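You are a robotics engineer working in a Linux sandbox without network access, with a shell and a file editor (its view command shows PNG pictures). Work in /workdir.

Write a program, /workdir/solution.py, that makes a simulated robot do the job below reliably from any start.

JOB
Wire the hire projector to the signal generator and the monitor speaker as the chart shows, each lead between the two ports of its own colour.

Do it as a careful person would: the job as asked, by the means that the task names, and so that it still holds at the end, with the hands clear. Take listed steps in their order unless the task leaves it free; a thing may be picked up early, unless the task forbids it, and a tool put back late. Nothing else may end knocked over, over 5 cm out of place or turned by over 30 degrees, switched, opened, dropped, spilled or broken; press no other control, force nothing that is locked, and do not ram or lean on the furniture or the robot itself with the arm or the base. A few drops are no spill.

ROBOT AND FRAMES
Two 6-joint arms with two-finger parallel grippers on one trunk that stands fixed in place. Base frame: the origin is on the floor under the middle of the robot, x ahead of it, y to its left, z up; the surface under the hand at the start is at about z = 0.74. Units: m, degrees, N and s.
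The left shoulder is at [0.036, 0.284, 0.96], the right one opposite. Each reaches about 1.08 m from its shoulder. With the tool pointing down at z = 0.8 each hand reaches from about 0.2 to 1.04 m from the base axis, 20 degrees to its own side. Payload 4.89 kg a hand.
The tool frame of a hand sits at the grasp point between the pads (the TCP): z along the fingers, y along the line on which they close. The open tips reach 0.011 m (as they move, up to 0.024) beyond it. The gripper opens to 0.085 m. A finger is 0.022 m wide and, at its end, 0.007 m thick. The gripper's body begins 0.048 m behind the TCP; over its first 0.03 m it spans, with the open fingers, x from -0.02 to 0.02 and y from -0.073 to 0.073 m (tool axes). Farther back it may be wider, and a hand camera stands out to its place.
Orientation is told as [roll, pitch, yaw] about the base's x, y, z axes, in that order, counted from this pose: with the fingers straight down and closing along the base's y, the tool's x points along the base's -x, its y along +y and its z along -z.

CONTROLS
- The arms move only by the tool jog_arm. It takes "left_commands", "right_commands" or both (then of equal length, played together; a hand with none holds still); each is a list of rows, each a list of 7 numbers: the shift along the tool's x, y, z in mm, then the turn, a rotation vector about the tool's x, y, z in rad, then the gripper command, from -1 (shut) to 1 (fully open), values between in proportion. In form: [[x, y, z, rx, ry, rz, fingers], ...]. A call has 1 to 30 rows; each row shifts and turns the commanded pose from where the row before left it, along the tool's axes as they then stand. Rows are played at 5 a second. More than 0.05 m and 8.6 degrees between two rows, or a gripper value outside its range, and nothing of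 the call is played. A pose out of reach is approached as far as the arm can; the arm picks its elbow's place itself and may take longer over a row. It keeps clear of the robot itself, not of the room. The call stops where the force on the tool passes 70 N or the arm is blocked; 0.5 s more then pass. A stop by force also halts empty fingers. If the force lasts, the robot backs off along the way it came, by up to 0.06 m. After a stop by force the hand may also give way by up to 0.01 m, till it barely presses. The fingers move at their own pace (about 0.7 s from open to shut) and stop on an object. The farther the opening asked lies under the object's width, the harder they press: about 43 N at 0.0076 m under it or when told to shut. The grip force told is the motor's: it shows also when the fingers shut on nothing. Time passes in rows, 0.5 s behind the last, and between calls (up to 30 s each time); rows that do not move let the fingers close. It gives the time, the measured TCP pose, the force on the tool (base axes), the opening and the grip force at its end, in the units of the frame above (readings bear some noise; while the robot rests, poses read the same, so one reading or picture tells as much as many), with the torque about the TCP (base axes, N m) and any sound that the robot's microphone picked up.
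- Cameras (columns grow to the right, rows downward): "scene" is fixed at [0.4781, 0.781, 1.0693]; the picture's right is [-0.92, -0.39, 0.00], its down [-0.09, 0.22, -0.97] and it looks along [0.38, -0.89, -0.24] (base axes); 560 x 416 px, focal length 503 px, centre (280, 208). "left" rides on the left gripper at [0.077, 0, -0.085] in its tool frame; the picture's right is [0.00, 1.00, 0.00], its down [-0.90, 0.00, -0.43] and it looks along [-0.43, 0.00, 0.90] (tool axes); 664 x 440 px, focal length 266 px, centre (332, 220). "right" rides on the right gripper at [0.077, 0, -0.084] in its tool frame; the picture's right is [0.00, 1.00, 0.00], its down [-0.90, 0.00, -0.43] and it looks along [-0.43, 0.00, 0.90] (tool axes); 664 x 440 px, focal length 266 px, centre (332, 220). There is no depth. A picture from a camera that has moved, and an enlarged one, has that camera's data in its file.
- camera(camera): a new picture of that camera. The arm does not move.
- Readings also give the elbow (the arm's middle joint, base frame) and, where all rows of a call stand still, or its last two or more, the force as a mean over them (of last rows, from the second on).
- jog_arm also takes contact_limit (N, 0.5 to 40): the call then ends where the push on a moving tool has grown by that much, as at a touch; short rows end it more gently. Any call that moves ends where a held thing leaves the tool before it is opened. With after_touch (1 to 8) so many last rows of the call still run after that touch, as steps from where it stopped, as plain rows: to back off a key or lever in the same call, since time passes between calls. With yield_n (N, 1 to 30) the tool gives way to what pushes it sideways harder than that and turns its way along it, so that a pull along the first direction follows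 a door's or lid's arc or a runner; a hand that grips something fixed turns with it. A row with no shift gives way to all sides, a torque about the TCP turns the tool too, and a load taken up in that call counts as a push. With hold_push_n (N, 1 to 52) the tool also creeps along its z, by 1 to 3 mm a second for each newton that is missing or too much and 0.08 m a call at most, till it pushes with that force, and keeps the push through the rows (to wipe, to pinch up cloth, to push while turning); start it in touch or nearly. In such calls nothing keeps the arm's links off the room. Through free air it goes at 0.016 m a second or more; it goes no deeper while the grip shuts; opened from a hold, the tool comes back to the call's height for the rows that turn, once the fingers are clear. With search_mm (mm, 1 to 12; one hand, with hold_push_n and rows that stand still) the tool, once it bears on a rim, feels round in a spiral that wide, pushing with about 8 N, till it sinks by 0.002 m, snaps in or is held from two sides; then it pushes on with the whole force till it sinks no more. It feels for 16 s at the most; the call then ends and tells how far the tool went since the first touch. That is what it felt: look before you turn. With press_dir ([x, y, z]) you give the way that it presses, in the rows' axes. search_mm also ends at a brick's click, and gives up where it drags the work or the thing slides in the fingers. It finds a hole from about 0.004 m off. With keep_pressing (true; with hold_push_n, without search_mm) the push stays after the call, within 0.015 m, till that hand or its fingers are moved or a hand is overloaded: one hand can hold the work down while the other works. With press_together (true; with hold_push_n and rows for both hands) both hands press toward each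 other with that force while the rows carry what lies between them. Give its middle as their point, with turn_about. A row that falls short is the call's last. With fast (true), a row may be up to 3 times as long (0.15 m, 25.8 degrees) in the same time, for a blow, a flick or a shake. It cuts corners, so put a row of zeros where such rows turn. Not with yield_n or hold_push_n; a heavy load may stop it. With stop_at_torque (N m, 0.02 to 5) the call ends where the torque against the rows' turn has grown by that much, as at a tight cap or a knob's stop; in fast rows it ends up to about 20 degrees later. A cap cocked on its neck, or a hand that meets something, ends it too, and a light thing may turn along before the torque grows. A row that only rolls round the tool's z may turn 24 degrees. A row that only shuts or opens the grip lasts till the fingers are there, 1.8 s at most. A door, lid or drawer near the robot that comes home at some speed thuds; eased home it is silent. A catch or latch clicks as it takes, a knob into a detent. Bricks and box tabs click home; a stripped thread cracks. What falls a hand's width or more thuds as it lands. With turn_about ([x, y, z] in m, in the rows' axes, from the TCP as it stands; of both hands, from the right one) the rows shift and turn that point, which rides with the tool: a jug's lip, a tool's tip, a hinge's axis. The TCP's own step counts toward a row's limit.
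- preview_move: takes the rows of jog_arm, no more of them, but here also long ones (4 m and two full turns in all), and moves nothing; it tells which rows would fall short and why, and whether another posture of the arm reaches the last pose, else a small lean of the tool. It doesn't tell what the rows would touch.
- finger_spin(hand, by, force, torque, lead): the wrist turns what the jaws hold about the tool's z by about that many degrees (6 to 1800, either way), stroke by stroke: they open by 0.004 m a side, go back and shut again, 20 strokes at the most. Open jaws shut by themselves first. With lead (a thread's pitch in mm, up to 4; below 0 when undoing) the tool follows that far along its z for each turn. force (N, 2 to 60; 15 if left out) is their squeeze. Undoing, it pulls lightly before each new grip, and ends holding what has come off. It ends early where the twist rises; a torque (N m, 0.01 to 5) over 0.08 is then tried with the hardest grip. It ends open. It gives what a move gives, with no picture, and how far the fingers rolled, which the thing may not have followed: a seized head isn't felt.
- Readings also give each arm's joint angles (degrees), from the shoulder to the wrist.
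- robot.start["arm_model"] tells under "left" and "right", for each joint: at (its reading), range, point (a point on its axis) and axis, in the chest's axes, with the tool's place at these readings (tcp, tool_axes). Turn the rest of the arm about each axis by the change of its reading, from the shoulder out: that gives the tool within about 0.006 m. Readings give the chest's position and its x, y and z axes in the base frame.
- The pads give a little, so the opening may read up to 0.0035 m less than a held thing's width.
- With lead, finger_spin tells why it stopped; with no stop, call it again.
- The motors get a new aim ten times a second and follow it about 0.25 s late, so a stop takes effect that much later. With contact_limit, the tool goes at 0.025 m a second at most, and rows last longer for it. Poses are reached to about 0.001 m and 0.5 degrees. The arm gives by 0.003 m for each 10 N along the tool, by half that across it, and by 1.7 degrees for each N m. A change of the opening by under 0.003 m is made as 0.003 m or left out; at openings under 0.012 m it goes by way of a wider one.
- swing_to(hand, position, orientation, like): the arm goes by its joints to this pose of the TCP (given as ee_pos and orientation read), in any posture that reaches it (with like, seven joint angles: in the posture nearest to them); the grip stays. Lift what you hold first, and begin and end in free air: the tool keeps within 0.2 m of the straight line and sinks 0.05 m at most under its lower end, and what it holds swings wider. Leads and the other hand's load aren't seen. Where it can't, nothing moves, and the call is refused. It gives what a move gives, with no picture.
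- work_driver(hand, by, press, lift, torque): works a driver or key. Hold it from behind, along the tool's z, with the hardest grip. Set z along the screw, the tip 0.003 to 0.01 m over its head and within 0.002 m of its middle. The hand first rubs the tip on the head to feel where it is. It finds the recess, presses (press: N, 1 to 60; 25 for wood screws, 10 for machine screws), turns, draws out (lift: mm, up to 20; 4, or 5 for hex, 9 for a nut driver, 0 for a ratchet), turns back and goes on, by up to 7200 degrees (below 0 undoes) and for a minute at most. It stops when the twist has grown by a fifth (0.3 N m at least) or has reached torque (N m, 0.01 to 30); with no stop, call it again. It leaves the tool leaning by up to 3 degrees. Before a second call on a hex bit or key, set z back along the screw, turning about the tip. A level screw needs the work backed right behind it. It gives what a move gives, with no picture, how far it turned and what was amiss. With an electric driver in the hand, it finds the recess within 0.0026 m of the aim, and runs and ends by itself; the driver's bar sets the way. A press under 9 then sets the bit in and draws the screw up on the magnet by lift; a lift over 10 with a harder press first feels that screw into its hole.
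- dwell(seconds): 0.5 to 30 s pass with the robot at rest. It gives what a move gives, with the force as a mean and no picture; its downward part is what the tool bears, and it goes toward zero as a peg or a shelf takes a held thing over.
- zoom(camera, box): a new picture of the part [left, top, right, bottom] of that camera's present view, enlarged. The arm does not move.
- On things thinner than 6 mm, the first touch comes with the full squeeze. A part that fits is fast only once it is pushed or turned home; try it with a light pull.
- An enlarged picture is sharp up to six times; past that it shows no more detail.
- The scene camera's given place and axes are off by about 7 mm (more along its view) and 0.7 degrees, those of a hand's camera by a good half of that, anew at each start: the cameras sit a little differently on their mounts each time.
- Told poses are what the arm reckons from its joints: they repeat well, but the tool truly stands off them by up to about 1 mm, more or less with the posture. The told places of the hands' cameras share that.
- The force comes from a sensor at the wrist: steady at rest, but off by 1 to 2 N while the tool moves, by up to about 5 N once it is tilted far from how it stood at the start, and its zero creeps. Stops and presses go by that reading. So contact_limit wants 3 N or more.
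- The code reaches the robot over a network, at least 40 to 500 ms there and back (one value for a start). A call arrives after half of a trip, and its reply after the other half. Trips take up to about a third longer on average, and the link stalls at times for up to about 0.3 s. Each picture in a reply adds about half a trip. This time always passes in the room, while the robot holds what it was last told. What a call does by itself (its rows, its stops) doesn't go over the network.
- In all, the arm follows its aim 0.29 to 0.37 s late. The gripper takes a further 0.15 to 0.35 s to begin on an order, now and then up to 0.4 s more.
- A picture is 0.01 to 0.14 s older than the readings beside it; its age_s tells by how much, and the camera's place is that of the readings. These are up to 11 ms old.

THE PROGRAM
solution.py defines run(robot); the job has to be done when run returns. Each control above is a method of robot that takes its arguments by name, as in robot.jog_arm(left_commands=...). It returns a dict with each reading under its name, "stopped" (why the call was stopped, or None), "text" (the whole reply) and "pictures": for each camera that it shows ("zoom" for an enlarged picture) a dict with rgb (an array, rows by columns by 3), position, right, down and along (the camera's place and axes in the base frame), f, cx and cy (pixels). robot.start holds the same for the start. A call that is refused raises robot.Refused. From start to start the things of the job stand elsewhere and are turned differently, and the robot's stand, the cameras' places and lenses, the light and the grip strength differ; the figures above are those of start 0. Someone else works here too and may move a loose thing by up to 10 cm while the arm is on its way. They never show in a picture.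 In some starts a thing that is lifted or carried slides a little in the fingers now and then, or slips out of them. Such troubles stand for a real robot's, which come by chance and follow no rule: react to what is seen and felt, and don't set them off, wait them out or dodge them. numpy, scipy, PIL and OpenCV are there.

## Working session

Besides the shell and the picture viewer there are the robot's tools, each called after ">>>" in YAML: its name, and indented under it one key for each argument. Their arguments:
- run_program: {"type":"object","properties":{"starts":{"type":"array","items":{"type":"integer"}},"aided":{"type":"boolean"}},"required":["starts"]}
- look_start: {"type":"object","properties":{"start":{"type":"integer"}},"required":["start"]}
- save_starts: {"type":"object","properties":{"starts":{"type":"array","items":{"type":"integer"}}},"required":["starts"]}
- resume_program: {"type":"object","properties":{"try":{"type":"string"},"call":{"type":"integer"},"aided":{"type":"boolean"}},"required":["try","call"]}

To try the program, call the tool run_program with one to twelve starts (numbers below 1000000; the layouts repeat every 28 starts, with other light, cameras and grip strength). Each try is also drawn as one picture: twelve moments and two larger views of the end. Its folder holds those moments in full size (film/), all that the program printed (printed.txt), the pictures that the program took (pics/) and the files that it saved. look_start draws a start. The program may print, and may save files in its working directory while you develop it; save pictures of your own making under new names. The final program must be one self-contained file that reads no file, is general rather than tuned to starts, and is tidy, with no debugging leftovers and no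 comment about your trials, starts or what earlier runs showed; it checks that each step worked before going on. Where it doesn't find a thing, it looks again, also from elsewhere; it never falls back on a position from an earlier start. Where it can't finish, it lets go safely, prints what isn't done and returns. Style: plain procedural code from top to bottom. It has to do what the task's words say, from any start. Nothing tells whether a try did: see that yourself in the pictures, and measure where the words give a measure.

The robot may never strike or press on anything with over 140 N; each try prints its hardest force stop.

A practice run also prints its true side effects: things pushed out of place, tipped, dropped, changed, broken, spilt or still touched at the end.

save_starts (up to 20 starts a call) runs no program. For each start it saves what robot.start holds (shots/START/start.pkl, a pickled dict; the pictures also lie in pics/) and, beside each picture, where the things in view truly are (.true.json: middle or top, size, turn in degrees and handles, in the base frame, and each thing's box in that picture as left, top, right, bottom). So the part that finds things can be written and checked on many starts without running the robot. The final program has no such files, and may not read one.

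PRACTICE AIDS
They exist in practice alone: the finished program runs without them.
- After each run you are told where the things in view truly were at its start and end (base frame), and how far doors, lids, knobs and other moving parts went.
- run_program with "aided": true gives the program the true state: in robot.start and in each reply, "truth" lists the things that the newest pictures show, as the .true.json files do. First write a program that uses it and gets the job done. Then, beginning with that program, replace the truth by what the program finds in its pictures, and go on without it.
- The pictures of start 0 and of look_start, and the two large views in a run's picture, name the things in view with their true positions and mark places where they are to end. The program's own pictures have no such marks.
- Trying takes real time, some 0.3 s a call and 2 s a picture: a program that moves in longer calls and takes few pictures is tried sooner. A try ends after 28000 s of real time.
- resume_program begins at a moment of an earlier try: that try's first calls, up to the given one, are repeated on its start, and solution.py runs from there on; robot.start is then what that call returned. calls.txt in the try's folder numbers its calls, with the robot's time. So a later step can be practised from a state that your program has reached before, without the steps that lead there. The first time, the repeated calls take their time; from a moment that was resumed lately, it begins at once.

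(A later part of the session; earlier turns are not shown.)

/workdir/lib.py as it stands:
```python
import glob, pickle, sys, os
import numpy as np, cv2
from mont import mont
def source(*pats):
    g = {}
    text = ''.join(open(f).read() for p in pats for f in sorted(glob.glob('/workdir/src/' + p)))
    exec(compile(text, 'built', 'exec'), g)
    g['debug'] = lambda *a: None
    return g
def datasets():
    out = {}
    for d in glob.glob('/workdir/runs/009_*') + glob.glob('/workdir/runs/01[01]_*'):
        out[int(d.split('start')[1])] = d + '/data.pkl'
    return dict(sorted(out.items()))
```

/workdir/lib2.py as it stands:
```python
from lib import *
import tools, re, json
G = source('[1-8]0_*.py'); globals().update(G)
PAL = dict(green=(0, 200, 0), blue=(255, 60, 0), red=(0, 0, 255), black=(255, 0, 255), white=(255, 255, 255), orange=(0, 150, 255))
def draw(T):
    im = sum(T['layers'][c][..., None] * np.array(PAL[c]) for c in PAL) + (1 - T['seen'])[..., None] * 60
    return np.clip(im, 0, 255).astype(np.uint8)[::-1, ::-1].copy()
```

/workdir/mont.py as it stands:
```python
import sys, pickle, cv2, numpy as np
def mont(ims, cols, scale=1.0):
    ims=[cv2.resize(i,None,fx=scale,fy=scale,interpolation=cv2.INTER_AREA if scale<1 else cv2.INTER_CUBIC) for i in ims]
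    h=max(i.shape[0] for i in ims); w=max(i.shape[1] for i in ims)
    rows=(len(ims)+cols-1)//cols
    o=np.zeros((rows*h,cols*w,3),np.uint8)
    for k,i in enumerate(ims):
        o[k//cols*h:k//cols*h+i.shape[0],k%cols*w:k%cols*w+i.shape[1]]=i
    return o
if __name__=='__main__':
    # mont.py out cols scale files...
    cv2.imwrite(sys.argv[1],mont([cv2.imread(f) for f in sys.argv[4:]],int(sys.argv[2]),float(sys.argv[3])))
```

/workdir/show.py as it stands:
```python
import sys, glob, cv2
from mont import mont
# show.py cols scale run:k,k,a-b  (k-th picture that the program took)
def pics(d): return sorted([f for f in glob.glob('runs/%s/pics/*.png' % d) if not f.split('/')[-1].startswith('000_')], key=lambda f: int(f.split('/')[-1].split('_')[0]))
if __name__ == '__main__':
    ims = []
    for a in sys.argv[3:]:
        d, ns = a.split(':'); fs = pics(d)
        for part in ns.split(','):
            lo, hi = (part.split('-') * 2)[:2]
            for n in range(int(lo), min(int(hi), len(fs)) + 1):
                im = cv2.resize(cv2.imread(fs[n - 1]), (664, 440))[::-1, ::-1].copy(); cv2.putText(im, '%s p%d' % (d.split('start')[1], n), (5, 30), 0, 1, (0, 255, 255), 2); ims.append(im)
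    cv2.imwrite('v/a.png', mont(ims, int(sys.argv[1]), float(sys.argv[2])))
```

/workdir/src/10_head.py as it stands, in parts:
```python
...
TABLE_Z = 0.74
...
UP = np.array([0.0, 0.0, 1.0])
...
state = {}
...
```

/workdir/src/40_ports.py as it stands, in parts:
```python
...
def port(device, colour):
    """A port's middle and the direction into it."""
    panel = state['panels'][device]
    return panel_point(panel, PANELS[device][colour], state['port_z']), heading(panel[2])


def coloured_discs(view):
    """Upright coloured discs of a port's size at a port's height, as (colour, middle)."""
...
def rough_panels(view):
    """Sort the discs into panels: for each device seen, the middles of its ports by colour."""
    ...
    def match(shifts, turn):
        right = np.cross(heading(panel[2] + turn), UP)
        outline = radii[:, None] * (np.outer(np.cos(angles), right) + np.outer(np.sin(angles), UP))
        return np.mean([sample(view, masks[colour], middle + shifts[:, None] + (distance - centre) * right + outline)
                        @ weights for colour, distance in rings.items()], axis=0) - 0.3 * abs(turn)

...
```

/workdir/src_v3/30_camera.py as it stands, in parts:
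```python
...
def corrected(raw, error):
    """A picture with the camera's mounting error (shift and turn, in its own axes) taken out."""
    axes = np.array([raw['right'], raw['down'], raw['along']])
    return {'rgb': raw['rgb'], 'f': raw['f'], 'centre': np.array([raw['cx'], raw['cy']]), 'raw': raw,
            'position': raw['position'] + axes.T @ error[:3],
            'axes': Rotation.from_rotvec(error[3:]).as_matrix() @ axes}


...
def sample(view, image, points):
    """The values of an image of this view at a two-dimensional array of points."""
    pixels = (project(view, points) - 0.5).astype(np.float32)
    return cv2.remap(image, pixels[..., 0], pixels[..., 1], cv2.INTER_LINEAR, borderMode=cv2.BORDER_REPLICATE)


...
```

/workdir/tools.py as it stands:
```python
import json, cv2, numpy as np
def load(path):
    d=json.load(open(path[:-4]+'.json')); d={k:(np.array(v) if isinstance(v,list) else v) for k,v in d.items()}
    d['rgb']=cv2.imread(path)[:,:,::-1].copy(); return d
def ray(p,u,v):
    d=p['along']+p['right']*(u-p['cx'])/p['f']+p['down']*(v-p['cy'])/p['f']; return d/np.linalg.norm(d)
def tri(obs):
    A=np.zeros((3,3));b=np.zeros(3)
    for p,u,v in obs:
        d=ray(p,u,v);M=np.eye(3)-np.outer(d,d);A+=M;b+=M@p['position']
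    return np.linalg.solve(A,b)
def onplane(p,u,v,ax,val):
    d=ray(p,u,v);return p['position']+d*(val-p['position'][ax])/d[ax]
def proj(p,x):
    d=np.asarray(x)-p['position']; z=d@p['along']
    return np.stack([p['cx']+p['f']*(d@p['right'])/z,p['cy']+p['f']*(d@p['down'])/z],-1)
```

>>> run_program:
  starts: [66,70,76,78,80,56,57,59,67,68,71,72]

```text
start 66: the program ran to its end; ended at 1053 s after 621 calls; force stops 0; side effects: none; picture: runs/024_start66/film.png
truly, at the start (base frame, m): green lead middle [0.72, 0.021, 0.743]; green plug middle [0.807, 0.103, 0.746], turned -61.0 degrees; green plug middle [0.836, 0.051, 0.746], turned -61.0 degrees; blue lead middle [0.707, 0.358, 0.743]; blue plug middle [0.818, 0.403, 0.746], turned -83.0 degrees; blue plug middle [0.826, 0.343, 0.746], turned -83.0 degrees; red lead middle [0.68, -0.13, 0.744]; red plug middle [0.784, -0.062, 0.746], turned -72.0 degrees; red plug middle [0.797, -0.122, 0.746], turned -69.0 degrees; black lead middle [0.703, 0.134, 0.743]; black plug middle [0.787, 0.216, 0.746], turned -61.0 degrees; black plug middle [0.816, 0.164, 0.746], turned -61.0 degrees; white lead middle [0.675, -0.19, 0.744]; white plug middle [0.788, -0.164, 0.746], turned -91.0 degrees; white plug middle [0.793, -0.222, 0.746], turned -92.0 degrees; orange lead middle [0.769, -0.442, 0.743]
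truly, at the end (base frame, m): green lead middle [0.775, 0.232, 0.76]; green plug middle [0.869, 0.351, 0.782], turned -90.0 degrees; green plug middle [0.869, 0.104, 0.782], turned -91.0 degrees; blue lead middle [0.773, 0.197, 0.762]; blue plug middle [0.869, 0.319, 0.782], turned -89.0 degrees; blue plug middle [0.869, 0.072, 0.782], turned -91.0 degrees; red lead middle [0.793, 0.166, 0.768]; red plug middle [0.869, 0.287, 0.782], turned -90.0 degrees; red plug middle [0.869, 0.04, 0.782], turned -91.0 degrees; black lead middle [0.773, 0.124, 0.76]; black plug middle [0.866, 0.247, 0.782], turned -89.0 degrees; black plug middle [0.865, 0.0, 0.782], turned -93.0 degrees; white lead middle [0.789, 0.072, 0.771]; white plug middle [0.869, 0.204, 0.782], turned -90.0 degrees; white plug middle [0.868, -0.076, 0.782], turned -91.0 degrees; orange lead middle [0.757, -0.188, 0.762]
Looking again, because the green plug is no longer where it was seen
Looking again, because carrying the red lead ended early: stopped in row 5 (left hand): the held thing left the tool; the commanded pose is now the measured one
All six leads are plugged in at both ends.

start 70: the program ran to its end; ended at 1182 s after 590 calls; force stops 0; side effects: none; picture: runs/024_start70/film.png
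truly, at the start (base frame, m): green lead middle [0.715, 0.08, 0.743]; green plug middle [0.834, 0.059, 0.746], turned -115.0 degrees; green plug middle [0.808, 0.004, 0.746], turned -115.0 degrees; blue lead middle [0.683, 0.254, 0.744]; blue plug middle [0.802, 0.292, 0.746], turned -86.0 degrees; blue plug middle [0.796, 0.233, 0.746], turned -85.0 degrees; red lead middle [0.677, -0.149, 0.743]; red plug middle [0.785, -0.095, 0.746], turned -78.0 degrees; red plug middle [0.797, -0.154, 0.746], turned -78.0 degrees; black lead middle [0.663, 0.198, 0.744]; black plug middle [0.779, 0.187, 0.746], turned -108.0 degrees; black plug middle [0.76, 0.132, 0.746], turned -110.0 degrees; white lead middle [0.665, -0.265, 0.743]; white plug middle [0.776, -0.234, 0.746], turned -94.0 degrees; white plug middle [0.786, -0.294, 0.746], turned -89.0 degrees; orange lead middle [0.589, -0.287, 0.742]
truly, at the end (base frame, m): green lead middle [0.772, 0.173, 0.761]; green plug middle [0.868, 0.294, 0.782], turned -89.0 degrees; green plug middle [0.868, 0.054, 0.782], turned -91.0 degrees; blue lead middle [0.771, 0.141, 0.764]; blue plug middle [0.868, 0.262, 0.782], turned -89.0 degrees; blue plug middle [0.868, 0.022, 0.782], turned -90.0 degrees; red lead middle [0.77, 0.111, 0.764]; red plug middle [0.869, 0.23, 0.782], turned -89.0 degrees; red plug middle [0.868, -0.01, 0.782], turned -90.0 degrees; black lead middle [0.778, 0.065, 0.764]; black plug middle [0.866, 0.19, 0.782], turned -90.0 degrees; black plug middle [0.865, -0.05, 0.782], turned -90.0 degrees; white lead middle [0.778, 0.009, 0.768]; white plug middle [0.869, 0.147, 0.782], turned -89.0 degrees; white plug middle [0.868, -0.126, 0.782], turned -91.0 degrees; orange lead middle [0.758, -0.234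, 0.762]
Looking again, because the fingers came down on something beside the blue lead
Looking again, because the fingers came down on something beside the blue lead
All six leads are plugged in at both ends.

start 76: the program ran to its end; ended at 1045 s after 560 calls; force stops 0; side effects: none; picture: runs/024_start76/film.png
truly, at the start (base frame, m): green lead middle [0.718, 0.153, 0.744]; green plug middle [0.837, 0.172, 0.746], turned -96.0 degrees; green plug middle [0.831, 0.113, 0.746], turned -96.0 degrees; blue lead middle [0.639, 0.385, 0.743]; blue plug middle [0.757, 0.407, 0.746], turned -94.0 degrees; blue plug middle [0.753, 0.348, 0.746], turned -94.0 degrees; red lead middle [0.675, -0.05, 0.744]; red plug middle [0.767, 0.027, 0.746], turned -64.0 degrees; red plug middle [0.793, -0.026, 0.746], turned -66.0 degrees; black lead middle [0.692, 0.215, 0.744]; black plug middle [0.791, 0.279, 0.746], turned -69.0 degrees; black plug middle [0.807, 0.226, 0.746], turned -72.0 degrees; white lead middle [0.687, -0.123, 0.744]; white plug middle [0.806, -0.141, 0.746], turned -114.0 degrees; white plug middle [0.781, -0.196, 0.746], turned -114.0 degrees; orange lead middle [0.632, -0.257, 0.743]
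truly, at the end (base frame, m): green lead middle [0.771, 0.273, 0.76]; green plug middle [0.868, 0.39, 0.782], turned -92.0 degrees; green plug middle [0.868, 0.154, 0.782], turned -91.0 degrees; blue lead middle [0.77, 0.243, 0.762]; blue plug middle [0.866, 0.358, 0.782], turned -92.0 degrees; blue plug middle [0.868, 0.122, 0.782], turned -90.0 degrees; red lead middle [0.784, 0.213, 0.768]; red plug middle [0.864, 0.326, 0.782], turned -92.0 degrees; red plug middle [0.868, 0.09, 0.782], turned -90.0 degrees; black lead middle [0.768, 0.17, 0.761]; black plug middle [0.86, 0.287, 0.782], turned -92.0 degrees; black plug middle [0.865, 0.05, 0.782], turned -91.0 degrees; white lead middle [0.778, 0.118, 0.771]; white plug middle [0.86, 0.244, 0.782], turned -93.0 degrees; white plug middle [0.868, -0.026, 0.782], turned -91.0 degrees; orange lead middle [0.752, -0.117, 0.762]
Looking again, because the fingers stand 0.0 mm apart on the blue lead
All six leads are plugged in at both ends.

start 78: the program ran to its end; ended at 1009 s after 551 calls; force stops 0; side effects: none; picture: runs/024_start78/film.png
truly, at the start (base frame, m): green lead middle [0.677, -0.125, 0.743]; green plug middle [0.792, -0.092, 0.746], turned -88.0 degrees; green plug middle [0.794, -0.152, 0.746], turned -88.0 degrees; blue lead middle [0.596, 0.041, 0.741]; blue plug middle [0.695, 0.11, 0.746], turned -70.0 degrees; blue plug middle [0.715, 0.053, 0.746], turned -70.0 degrees; red lead middle [0.687, -0.276, 0.743]; red plug middle [0.795, -0.221, 0.746], turned -78.0 degrees; red plug middle [0.808, -0.28, 0.746], turned -78.0 degrees; black lead middle [0.682, 0.026, 0.744]; black plug middle [0.788, 0.059, 0.746], turned -81.0 degrees; black plug middle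 [0.797, 0.0, 0.746], turned -81.0 degrees; white lead middle [0.674, -0.367, 0.743]; white plug middle [0.786, -0.326, 0.746], turned -84.0 degrees; white plug middle [0.792, -0.385, 0.746], turned -84.0 degrees; orange lead middle [0.798, -0.559, 0.743]
truly, at the end (base frame, m): green lead middle [0.771, 0.075, 0.764]; green plug middle [0.868, 0.195, 0.782], turned -90.0 degrees; green plug middle [0.869, -0.045, 0.782], turned -91.0 degrees; blue lead middle [0.771, 0.043, 0.762]; blue plug middle [0.868, 0.163, 0.782], turned -90.0 degrees; blue plug middle [0.869, -0.077, 0.782], turned -91.0 degrees; red lead middle [0.77, 0.011, 0.764]; red plug middle [0.868, 0.131, 0.782], turned -90.0 degrees; red plug middle [0.869, -0.109, 0.782], turned -91.0 degrees; black lead middle [0.773, -0.024, 0.76]; black plug middle [0.866, 0.091, 0.782], turned -90.0 degrees; black plug middle [0.866, -0.149, 0.782], turned -91.0 degrees; white lead middle [0.778, -0.088, 0.767]; white plug middle [0.868, 0.048, 0.782], turned -90.0 degrees; white plug middle [0.868, -0.225, 0.782], turned -91.0 degrees; orange lead middle [0.758, -0.338, 0.762]
All six leads are plugged in at both ends.

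start 80: the program ran to its end; ended at 990 s after 495 calls; force stops 0; side effects: none; picture: runs/024_start80/film.png
truly, at the start (base frame, m): green lead middle [0.715, -0.017, 0.743]; green plug middle [0.822, 0.038, 0.746], turned -77.0 degrees; green plug middle [0.835, -0.02, 0.746], turned -77.0 degrees; blue lead middle [0.645, 0.302, 0.743]; blue plug middle [0.764, 0.314, 0.746], turned -98.0 degrees; blue plug middle [0.755, 0.255, 0.746], turned -98.0 degrees; red lead middle [0.691, -0.097, 0.744]; red plug middle [0.809, -0.084, 0.746], turned -91.0 degrees; red plug middle [0.804, -0.131, 0.746], turned -96.0 degrees; black lead middle [0.675, 0.135, 0.743]; black plug middle [0.784, 0.18, 0.746], turned -82.0 degrees; black plug middle [0.792, 0.12, 0.746], turned -82.0 degrees; white lead middle [0.673, -0.144, 0.744]; white plug middle [0.784, -0.186, 0.746], turned -123.0 degrees; white plug middle [0.752, -0.234, 0.746], turned -128.0 degrees; orange lead middle [0.625, -0.267, 0.743]
truly, at the end (base frame, m): green lead middle [0.771, 0.175, 0.763]; green plug middle [0.869, 0.294, 0.782], turned -89.0 degrees; green plug middle [0.868, 0.054, 0.782], turned -90.0 degrees; blue lead middle [0.771, 0.143, 0.762]; blue plug middle [0.869, 0.262, 0.782], turned -89.0 degrees; blue plug middle [0.868, 0.022, 0.782], turned -91.0 degrees; red lead middle [0.77, 0.11, 0.764]; red plug middle [0.869, 0.23, 0.782], turned -90.0 degrees; red plug middle [0.868, -0.01, 0.782], turned -91.0 degrees; black lead middle [0.772, 0.069, 0.761]; black plug middle [0.866, 0.19, 0.782], turned -89.0 degrees; black plug middle [0.865, -0.05, 0.782], turned -91.0 degrees; white lead middle [0.782, 0.013, 0.769]; white plug middle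 [0.869, 0.147, 0.782], turned -90.0 degrees; white plug middle [0.868, -0.126, 0.782], turned -90.0 degrees; orange lead middle [0.757, -0.236, 0.763]
All six leads are plugged in at both ends.

start 56: the program ran to its end; ended at 817 s after 503 calls; force stops 0; side effects: none; picture: runs/024_start56/film.png
truly, at the start (base frame, m): green lead middle [0.698, 0.072, 0.743]; green plug middle [0.817, 0.091, 0.746], turned -96.0 degrees; green plug middle [0.811, 0.031, 0.746], turned -96.0 degrees; blue lead middle [0.624, 0.27, 0.743]; blue plug middle [0.742, 0.289, 0.746], turned -95.0 degrees; blue plug middle [0.737, 0.23, 0.746], turned -95.0 degrees; red lead middle [0.694, -0.135, 0.743]; red plug middle [0.814, -0.113, 0.746], turned -93.0 degrees; red plug middle [0.807, -0.171, 0.746], turned -92.0 degrees; black lead middle [0.688, 0.201, 0.743]; black plug middle [0.81, 0.2, 0.746], turned -117.0 degrees; black plug middle [0.783, 0.146, 0.746], turned -117.0 degrees; white lead middle [0.702, -0.226, 0.743]; white plug middle [0.819, -0.223, 0.746], turned -101.0 degrees; white plug middle [0.813, -0.272, 0.746], turned -105.0 degrees; orange lead middle [0.697, -0.451, 0.743]
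truly, at the end (base frame, m): green lead middle [0.772, 0.175, 0.764]; green plug middle [0.869, 0.295, 0.782], turned -90.0 degrees; green plug middle [0.869, 0.054, 0.782], turned -90.0 degrees; blue lead middle [0.772, 0.144, 0.762]; blue plug middle [0.869, 0.263, 0.782], turned -89.0 degrees; blue plug middle [0.869, 0.022, 0.782], turned -90.0 degrees; red lead middle [0.771, 0.111, 0.764]; red plug middle [0.869, 0.231, 0.782], turned -90.0 degrees; red plug middle [0.869, -0.01, 0.782], turned -91.0 degrees; black lead middle [0.773, 0.065, 0.761]; black plug middle [0.866, 0.19, 0.782], turned -89.0 degrees; black plug middle [0.866, -0.05, 0.782], turned -92.0 degrees; white lead middle [0.779, 0.011, 0.767]; white plug middle [0.869, 0.148, 0.782], turned -90.0 degrees; white plug middle [0.869, -0.126, 0.782], turned -90.0 degrees; orange lead middle [0.758, -0.238, 0.762]
All six leads are plugged in at both ends.

start 57: the program ran to its end; ended at 945 s after 542 calls; force stops 0; side effects: none; picture: runs/024_start57/film.png
truly, at the start (base frame, m): green lead middle [0.714, 0.051, 0.743]; green plug middle [0.833, 0.037, 0.746], turned -111.0 degrees; green plug middle [0.812, -0.019, 0.746], turned -111.0 degrees; blue lead middle [0.649, 0.306, 0.743]; blue plug middle [0.768, 0.292, 0.746], turned -111.0 degrees; blue plug middle [0.747, 0.236, 0.746], turned -111.0 degrees; red lead middle [0.684, -0.092, 0.743]; red plug middle [0.803, -0.107, 0.746], turned -112.0 degrees; red plug middle [0.781, -0.162, 0.746], turned -112.0 degrees; black lead middle [0.696, 0.19, 0.743]; black plug middle [0.813, 0.197, 0.746], turned -101.0 degrees; black plug middle [0.802, 0.139, 0.746], turned -101.0 degrees; white lead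 middle [0.705, -0.281, 0.744]; white plug middle [0.819, -0.248, 0.746], turned -92.0 degrees; white plug middle [0.818, -0.309, 0.746], turned -92.0 degrees; orange lead middle [0.631, -0.282, 0.743]
truly, at the end (base frame, m): green lead middle [0.773, 0.173, 0.76]; green plug middle [0.868, 0.291, 0.782], turned -92.0 degrees; green plug middle [0.869, 0.055, 0.782], turned -91.0 degrees; blue lead middle [0.77, 0.143, 0.763]; blue plug middle [0.867, 0.259, 0.782], turned -92.0 degrees; blue plug middle [0.869, 0.023, 0.782], turned -91.0 degrees; red lead middle [0.769, 0.11, 0.764]; red plug middle [0.866, 0.227, 0.782], turned -92.0 degrees; red plug middle [0.868, -0.009, 0.782], turned -91.0 degrees; black lead middle [0.769, 0.069, 0.76]; black plug middle [0.861, 0.187, 0.782], turned -91.0 degrees; black plug middle [0.866, -0.049, 0.782], turned -91.0 degrees; white lead middle [0.776, 0.007, 0.766]; white plug middle [0.862, 0.144, 0.782], turned -92.0 degrees; white plug middle [0.868, -0.125, 0.782], turned -91.0 degrees; orange lead middle [0.758, -0.235, 0.762]
Looking again, because carrying the orange lead ended early: stopped in row 2 (right hand): the held thing left the tool; the commanded pose is now the measured one
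All six leads are plugged in at both ends.

start 59: the program ran to its end; ended at 47 s after 29 calls; force stops 0; side effects: none; picture: runs/024_start59/film.png
truly, at the start (base frame, m): green lead middle [0.69, -0.004, 0.744]; green plug middle [0.809, 0.009, 0.746], turned -94.0 degrees; green plug middle [0.8, -0.049, 0.746], turned -99.0 degrees; blue lead middle [0.659, 0.179, 0.743]; blue plug middle [0.76, 0.245, 0.746], turned -72.0 degrees; blue plug middle [0.779, 0.188, 0.746], turned -72.0 degrees; red lead middle [0.704, -0.184, 0.743]; red plug middle [0.815, -0.138, 0.746], turned -82.0 degrees; red plug middle [0.824, -0.197, 0.746], turned -82.0 degrees; black lead middle [0.672, 0.05, 0.744]; black plug middle [0.756, 0.134, 0.746], turned -62.0 degrees; black plug middle [0.785, 0.079, 0.746], turned -59.0 degrees; white lead middle [0.635, -0.28, 0.743]; white plug middle [0.742, -0.225, 0.746], turned -77.0 degrees; white plug middle [0.755, -0.283, 0.746], turned -77.0 degrees; orange lead middle [0.686, -0.36, 0.743]
truly, at the end (base frame, m): green lead middle [0.69, -0.004, 0.744]; green plug middle [0.809, 0.009, 0.746], turned -94.0 degrees; green plug middle [0.8, -0.049, 0.746], turned -99.0 degrees; blue lead middle [0.659, 0.179, 0.743]; blue plug middle [0.76, 0.245, 0.746], turned -72.0 degrees; blue plug middle [0.779, 0.188, 0.746], turned -72.0 degrees; red lead middle [0.704, -0.184, 0.743]; red plug middle [0.815, -0.138, 0.746], turned -82.0 degrees; red plug middle [0.824, -0.197, 0.746], turned -82.0 degrees; black lead middle [0.672, 0.05, 0.744]; black plug middle [0.756, 0.134, 0.746], turned -62.0 degrees; black plug middle [0.785, 0.079, 0.746], turned -59.0 degrees; white lead middle [0.635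, -0.28, 0.743]; white plug middle [0.742, -0.225, 0.746], turned -77.0 degrees; white plug middle [0.755, -0.283, 0.746], turned -77.0 degrees; orange lead middle [0.686, -0.36, 0.743]
Stopping, because the right hand does not see the ports of the projector and the speaker
Not done: black lead to the generator, black lead to the projector, blue lead to the generator, blue lead to the projector, green lead to the generator, green lead to the projector, red lead to the generator, red lead to the projector, white lead to the generator, white lead to the projector, orange lead to the projector, orange lead to the speaker

start 67: the program ran to its end; ended at 796 s after 501 calls; force stops 0; side effects: none; picture: runs/024_start67/film.png
truly, at the start (base frame, m): green lead middle [0.722, -0.02, 0.743]; green plug middle [0.838, 0.009, 0.746], turned -90.0 degrees; green plug middle [0.837, -0.051, 0.746], turned -90.0 degrees; blue lead middle [0.673, 0.271, 0.743]; blue plug middle [0.775, 0.333, 0.746], turned -71.0 degrees; blue plug middle [0.793, 0.276, 0.746], turned -75.0 degrees; red lead middle [0.696, -0.16, 0.743]; red plug middle [0.796, -0.092, 0.746], turned -70.0 degrees; red plug middle [0.816, -0.149, 0.746], turned -70.0 degrees; black lead middle [0.694, 0.177, 0.743]; black plug middle [0.807, 0.15, 0.746], turned -118.0 degrees; black plug middle [0.781, 0.096, 0.746], turned -119.0 degrees; white lead middle [0.676, -0.259, 0.743]; white plug middle [0.777, -0.194, 0.746], turned -72.0 degrees; white plug middle [0.796, -0.251, 0.746], turned -72.0 degrees; orange lead middle [0.66, -0.4, 0.743]
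truly, at the end (base frame, m): green lead middle [0.765, 0.168, 0.763]; green plug middle [0.861, 0.285, 0.782], turned -88.0 degrees; green plug middle [0.869, 0.054, 0.782], turned -90.0 degrees; blue lead middle [0.766, 0.137, 0.762]; blue plug middle [0.861, 0.253, 0.782], turned -88.0 degrees; blue plug middle [0.869, 0.022, 0.782], turned -90.0 degrees; red lead middle [0.766, 0.104, 0.764]; red plug middle [0.862, 0.221, 0.782], turned -88.0 degrees; red plug middle [0.869, -0.01, 0.782], turned -90.0 degrees; black lead middle [0.767, 0.064, 0.761]; black plug middle [0.861, 0.181, 0.782], turned -88.0 degrees; black plug middle [0.866, -0.05, 0.782], turned -91.0 degrees; white lead middle [0.774, 0.005, 0.767]; white plug middle [0.864, 0.138, 0.782], turned -89.0 degrees; white plug middle [0.869, -0.126, 0.782], turned -90.0 degrees; orange lead middle [0.757, -0.237, 0.762]
All six leads are plugged in at both ends.

start 68: the program ran to its end; ended at 933 s after 555 calls; force stops 0; side effects: none; picture: runs/024_start68/film.png
truly, at the start (base frame, m): green lead middle [0.687, -0.041, 0.743]; green plug middle [0.787, 0.027, 0.746], turned -70.0 degrees; green plug middle [0.807, -0.03, 0.746], turned -70.0 degrees; blue lead middle [0.647, 0.268, 0.743]; blue plug middle [0.767, 0.261, 0.746], turned -108.0 degrees; blue plug middle [0.749, 0.204, 0.746], turned -108.0 degrees; red lead middle [0.716, -0.185, 0.744]; red plug middle [0.797, -0.095, 0.746], turned -58.0 degrees; red plug middle [0.83, -0.145, 0.746], turned -57.0 degrees; black lead middle [0.664, 0.111, 0.743]; black plug middle [0.779, 0.138, 0.746], turned -92.0 degrees; black plug middle [0.777, 0.078, 0.746], turned -92.0 degrees; white lead middle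 [0.688, -0.19, 0.745]; white plug middle [0.807, -0.208, 0.746], turned -113.0 degrees; white plug middle [0.782, -0.264, 0.746], turned -115.0 degrees; orange lead middle [0.653, -0.343, 0.743]
truly, at the end (base frame, m): green lead middle [0.767, 0.172, 0.764]; green plug middle [0.859, 0.294, 0.782], turned -89.0 degrees; green plug middle [0.869, 0.054, 0.782], turned -90.0 degrees; blue lead middle [0.767, 0.139, 0.761]; blue plug middle [0.86, 0.262, 0.782], turned -89.0 degrees; blue plug middle [0.869, 0.022, 0.782], turned -91.0 degrees; red lead middle [0.766, 0.108, 0.766]; red plug middle [0.86, 0.23, 0.782], turned -89.0 degrees; red plug middle [0.869, -0.01, 0.782], turned -90.0 degrees; black lead middle [0.767, 0.069, 0.761]; black plug middle [0.858, 0.19, 0.782], turned -88.0 degrees; black plug middle [0.866, -0.05, 0.782], turned -92.0 degrees; white lead middle [0.775, 0.011, 0.766]; white plug middle [0.861, 0.147, 0.782], turned -89.0 degrees; white plug middle [0.869, -0.126, 0.782], turned -91.0 degrees; orange lead middle [0.758, -0.235, 0.762]
Looking again, because the black plug was not felt in its port
All six leads are plugged in at both ends.

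start 71: the program ran to its end; ended at 872 s after 494 calls; force stops 0; side effects: none; picture: runs/024_start71/film.png
truly, at the start (base frame, m): green lead middle [0.708, 0.097, 0.743]; green plug middle [0.828, 0.083, 0.746], turned -111.0 degrees; green plug middle [0.806, 0.027, 0.746], turned -111.0 degrees; blue lead middle [0.686, 0.315, 0.743]; blue plug middle [0.803, 0.341, 0.746], turned -92.0 degrees; blue plug middle [0.801, 0.281, 0.746], turned -92.0 degrees; red lead middle [0.686, -0.056, 0.743]; red plug middle [0.804, -0.077, 0.746], turned -115.0 degrees; red plug middle [0.779, -0.132, 0.746], turned -115.0 degrees; black lead middle [0.691, 0.194, 0.743]; black plug middle [0.809, 0.192, 0.746], turned -106.0 degrees; black plug middle [0.792, 0.135, 0.746], turned -106.0 degrees; white lead middle [0.628, -0.226, 0.743]; white plug middle [0.739, -0.181, 0.746], turned -82.0 degrees; white plug middle [0.747, -0.24, 0.746], turned -82.0 degrees; orange lead middle [0.637, -0.426, 0.743]
truly, at the end (base frame, m): green lead middle [0.771, 0.175, 0.764]; green plug middle [0.869, 0.294, 0.782], turned -89.0 degrees; green plug middle [0.868, 0.054, 0.782], turned -90.0 degrees; blue lead middle [0.771, 0.142, 0.762]; blue plug middle [0.869, 0.262, 0.782], turned -89.0 degrees; blue plug middle [0.868, 0.022, 0.782], turned -90.0 degrees; red lead middle [0.77, 0.111, 0.764]; red plug middle [0.869, 0.23, 0.782], turned -89.0 degrees; red plug middle [0.868, -0.01, 0.782], turned -90.0 degrees; black lead middle [0.772, 0.07, 0.761]; black plug middle [0.866, 0.19, 0.782], turned -89.0 degrees; black plug middle [0.865, -0.05, 0.782], turned -91.0 degrees; white lead middle [0.779, 0.011, 0.768]; white plug middle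 [0.869, 0.147, 0.782], turned -90.0 degrees; white plug middle [0.868, -0.126, 0.782], turned -91.0 degrees; orange lead middle [0.754, -0.232, 0.762]
All six leads are plugged in at both ends.

start 72: the program ran to its end; ended at 885 s after 465 calls; force stops 0; side effects: none; picture: runs/024_start72/film.png
truly, at the start (base frame, m): green lead middle [0.711, 0.112, 0.743]; green plug middle [0.829, 0.135, 0.746], turned -93.0 degrees; green plug middle [0.826, 0.075, 0.746], turned -93.0 degrees; blue lead middle [0.62, 0.322, 0.742]; blue plug middle [0.722, 0.385, 0.746], turned -73.0 degrees; blue plug middle [0.74, 0.328, 0.746], turned -73.0 degrees; red lead middle [0.662, 0.021, 0.743]; red plug middle [0.782, 0.028, 0.746], turned -101.0 degrees; red plug middle [0.77, -0.031, 0.746], turned -101.0 degrees; black lead middle [0.7, 0.256, 0.743]; black plug middle [0.812, 0.291, 0.746], turned -87.0 degrees; black plug middle [0.815, 0.231, 0.746], turned -87.0 degrees; white lead middle [0.711, -0.164, 0.743]; white plug middle [0.83, -0.148, 0.746], turned -97.0 degrees; white plug middle [0.822, -0.208, 0.746], turned -97.0 degrees; orange lead middle [0.683, -0.338, 0.743]
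truly, at the end (base frame, m): green lead middle [0.772, 0.273, 0.76]; green plug middle [0.869, 0.391, 0.782], turned -89.0 degrees; green plug middle [0.869, 0.154, 0.782], turned -91.0 degrees; blue lead middle [0.771, 0.242, 0.763]; blue plug middle [0.869, 0.359, 0.782], turned -89.0 degrees; blue plug middle [0.869, 0.122, 0.782], turned -91.0 degrees; red lead middle [0.77, 0.209, 0.764]; red plug middle [0.869, 0.327, 0.782], turned -89.0 degrees; red plug middle [0.869, 0.09, 0.782], turned -91.0 degrees; black lead middle [0.771, 0.17, 0.762]; black plug middle [0.866, 0.287, 0.782], turned -89.0 degrees; black plug middle [0.866, 0.05, 0.782], turned -91.0 degrees; white lead middle [0.778, 0.11, 0.767]; white plug middle [0.869, 0.244, 0.782], turned -90.0 degrees; white plug middle [0.868, -0.026, 0.782], turned -91.0 degrees; orange lead middle [0.754, -0.132, 0.763]
All six leads are plugged in at both ends.
```

```bash
cd /workdir; cat runs/024_start59/log.txt | cut -c1-300; grep -h -e SHORT -e REACH runs/024_*/log.txt | cut -c1-200; python show.py 3 0.75 024_start59:1,9-13; python - <<'E'
from lib2 import *
import show
for n in (1, 9, 10, 11, 12, 13):
    v = corrected(tools.load(show.pics('024_start59')[n - 1]), np.zeros(6))
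    print(n, [(c, m[:2].round(3).tolist()) for c, m in coloured_discs(v)], {k: list(x) for k, x in rough_panels(v).items()})
E
```

```text
[10 p3] REACH ['left hand out of reach, approached as far as the arm can: row 6 (row 6: joint 3 at its end (1 is at the shoulder); short by 0.004 m and 3.0 degrees)']
[25 p8] survey left 47 0.04854 [-3.8541 -2.9893  1.0186 -0.4455 -2.6064 -1.9509] 0.7824 {'generator': array([0.8794, 0.2442, 0.0012]), 'projector': array([0.8795, 0.0033, 0.0011])}
[10 p3] REACH ['left hand out of reach, approached as far as the arm can: row 6 (row 6: joint 3 at its end (1 is at the shoulder); short by 0.004 m and 3.0 degrees)']
[34 p11] REACH ['right hand out of reach, approached as far as the arm can: row 6 (row 6: joint 3 at its end (1 is at the shoulder); short by 0.008 m and 7.0 degrees)']
[36 p11] SHORT [-0.0031 -0.0044 -0.0055] time_s: 36.5
[34 p11] REACH ['right hand out of reach, approached as far as the arm can: row 6 (row 6: joint 3 at its end (1 is at the shoulder); short by 0.007 m and 6.0 degrees)']
[36 p11] SHORT [-0.0044 -0.0054 -0.0059] time_s: 36.5
[8 p3] REACH ['left hand out of reach, approached as far as the arm can: row 4 (row 4: joint 3 at its end (1 is at the shoulder); short by 0.004 m and 3.0 degrees)']
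[10 p3] SHORT [-0.0092 -0.0087 -0.0129] time_s: 10.5
1 [('green', [0.888, 0.003]), ('green', [0.887, 0.25]), ('blue', [1.107, 0.122]), ('blue', [0.888, -0.03]), ('blue', [0.887, 0.217]), ('red', [0.888, -0.063]), ('red', [0.887, 0.184]), ('red', [1.108, 0.144]), ('orange', [0.888, -0.063]), ('orange', [0.889, -0.222]), ('orange', [0.888, -0.145]), ('yellow', [0.889, -0.145])] {'projector': ['green', 'blue', 'red', 'orange', 'yellow'], 'generator': ['green', 'blue', 'red']}
9 [('green', [0.872, -0.002]), ('green', [0.87, 0.231]), ('blue', [0.872, -0.034]), ('blue', [0.87, 0.2]), ('red', [0.872, -0.065]), ('red', [0.871, 0.169]), ('orange', [0.873, -0.065]), ('orange', [0.873, -0.143]), ('orange', [0.873, -0.216]), ('orange', [0.875, -0.361]), ('yellow', [0.872, -0.002])] {}
10 [('green', [0.871, -0.005]), ('red', [0.872, -0.067]), ('red', [0.87, 0.167]), ('orange', [0.869, -0.069]), ('orange', [0.872, -0.146]), ('orange', [0.872, -0.218]), ('orange', [0.875, -0.362]), ('yellow', [0.871, -0.004])] {}
11 [('green', [0.873, 0.0]), ('green', [0.871, 0.236]), ('blue', [0.872, 0.205]), ('blue', [0.873, -0.031]), ('red', [0.874, -0.063]), ('red', [0.872, 0.173]), ('orange', [0.874, -0.142]), ('orange', [0.874, -0.215]), ('yellow', [0.872, 0.0])] {}
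12 [('green', [0.87, 0.233]), ('red', [0.872, -0.065]), ('red', [0.87, 0.171]), ('orange', [0.871, -0.065]), ('orange', [0.872, -0.144]), ('orange', [0.873, -0.217]), ('yellow', [0.872, -0.002]), ('yellow', [0.87, 0.233])] {}
13 [('green', [0.871, -0.004]), ('blue', [0.871, -0.035]), ('red', [0.871, -0.066]), ('orange', [0.872, -0.144]), ('orange', [0.872, -0.217]), ('orange', [0.875, -0.361])] {}
```

View /workdir/v/a.png

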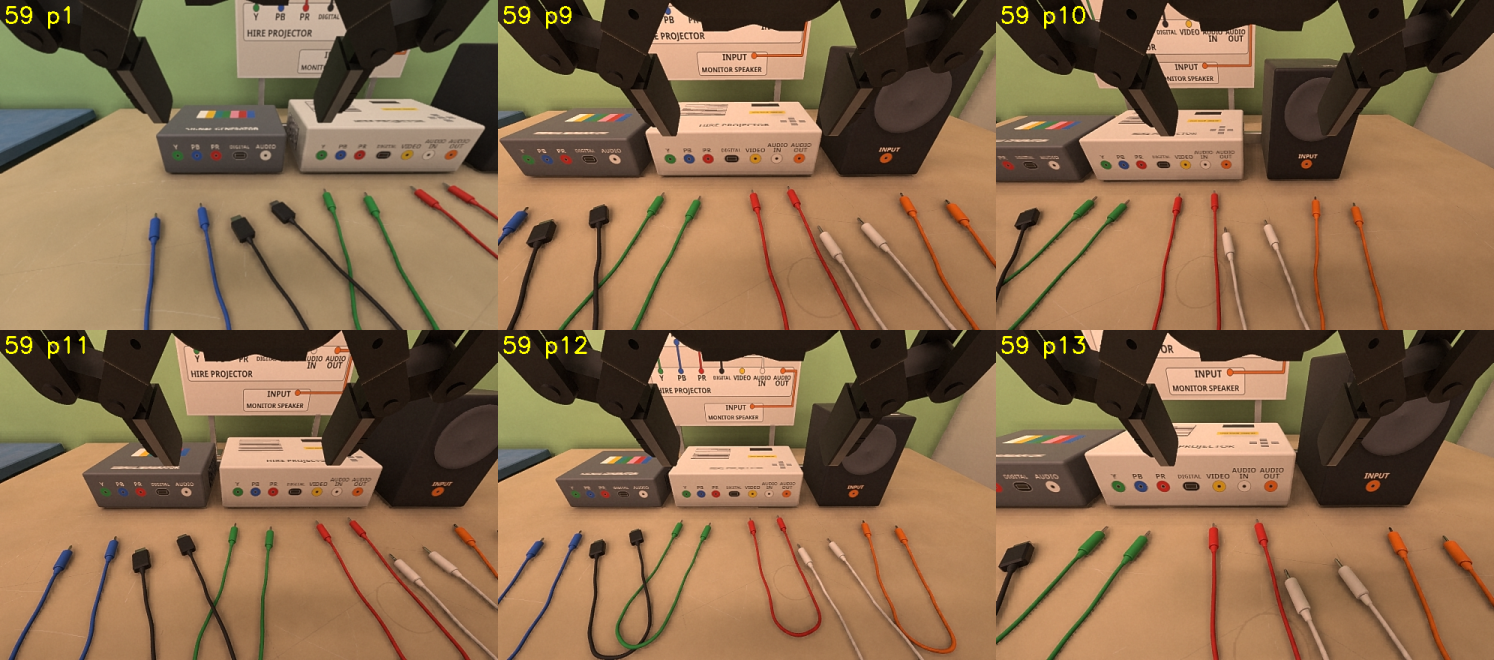

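```bash
cd /workdir; cat > t_hue.py <<'E'
from lib2 import *
import show, glob
from numpy import array
seen = set(); rows = []
for d in sorted(glob.glob('runs/0[012]*_*'), reverse=True):
    name = d.split('/')[1]; st = name.split('start')[1]
    try: L = open(d + '/log.txt').read().split('\n')
    except OSError: continue
    S = [re.match(r'\[\d+ p(\d+)\] survey (\w+) \d+ \S+ \[(.*?)\] (\S+) (\{.*\})', l) for l in L]; S = [m for m in S if m]
    if st in seen or not S: continue
    seen.add(st); fs = show.pics(name)
    for m in S + ([None] if st == '59' else []):
        if m: hand, n, err = m[2], int(m[1]) - 8, np.array(m[3].split(), float) / 1000; state.update(panels=eval(m[5]), port_z=float(m[4]))
        else: hand, n, err = 'right', 8, np.array([0, 0, 0, 0, 0, 0]); state['panels']['projector'] += [-0.008, -0.002, 0]
        v = corrected(tools.load(fs[n]), err)
        x, y = np.meshgrid(np.linspace(0.72, 0.82, 20), v['position'][1] + np.linspace(-0.15, 0.15, 40))
        table = np.median(sample(v, v['rgb'], np.stack([x, y, 0 * x + TABLE_Z], -1)).reshape(-1, 3), 0)
        cols = []
        for c in ('green', 'blue', 'red', 'yellow', 'orange', 'white'):
            p = port('projector', c)[0] + 0.0052 * np.array([[UP, -UP, [0, 1, 0], [0, -1, 0]]])
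            cols.append(np.median(sample(v, v['rgb'], p)[0], 0))
        rows.append((st, hand, table, np.array(cols, np.float32)))
T = np.array([r[2] for r in rows]); ratio = T / T[:, 1:2]; ref = np.median(ratio, 0)
print(len(rows), 'table ratio', ref, ratio.min(0), ratio.max(0))
for bal in (0, 1):
    H = np.array([cv2.cvtColor((r[3] * (ref / q if bal else 1) / 255).astype(np.float32)[None], cv2.COLOR_RGB2HSV)[0] for r, q in zip(rows, ratio)])
    for k, c in enumerate(('green', 'blue', 'red', 'yellow', 'orange', 'white')):
        h = (H[:, k, 0] + 60) % 360 - 60
        print(bal, c, 'hue', np.percentile(h, [0, 3, 50, 97, 100]).round(), 'sat', np.percentile(H[:, k, 1], [0, 3, 50, 97, 100]).round(2))
E
python t_hue.py
```

```text
80 table ratio [1.10712629 1.         0.80116279] [0.96129032 1.         0.67010309] [1.36956522 1.         0.87741935]
0 green hue [106. 120. 129. 139. 143.] sat [0.48 0.52 0.58 0.64 0.67]
0 blue hue [220. 221. 223. 226. 239.] sat [0.31 0.59 0.67 0.74 0.76]
0 red hue [-2. -1.  3.  5.  5.] sat [0.66 0.69 0.77 0.82 0.86]
0 yellow hue [37. 41. 46. 50. 54.] sat [0.7  0.72 0.8  0.85 0.88]
0 orange hue [19. 20. 23. 25. 27.] sat [0.75 0.77 0.83 0.9  0.91]
0 white hue [ 18.  23.  31.  88. 188.] sat [0.01 0.04 0.13 0.3  0.37]
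1 green hue [124. 124. 128. 142. 143.] sat [0.51 0.53 0.59 0.62 0.67]
1 blue hue [220. 221. 223. 226. 227.] sat [0.52 0.61 0.67 0.75 0.75]
1 red hue [-3. -2.  3.  4.  5.] sat [0.66 0.68 0.78 0.8  0.82]
1 yellow hue [44. 45. 46. 51. 53.] sat [0.66 0.68 0.8  0.83 0.86]
1 orange hue [21. 21. 23. 24. 24.] sat [0.75 0.78 0.83 0.87 0.9 ]
1 white hue [15. 22. 34. 39. 40.] sat [0.05 0.07 0.13 0.15 0.16]
```

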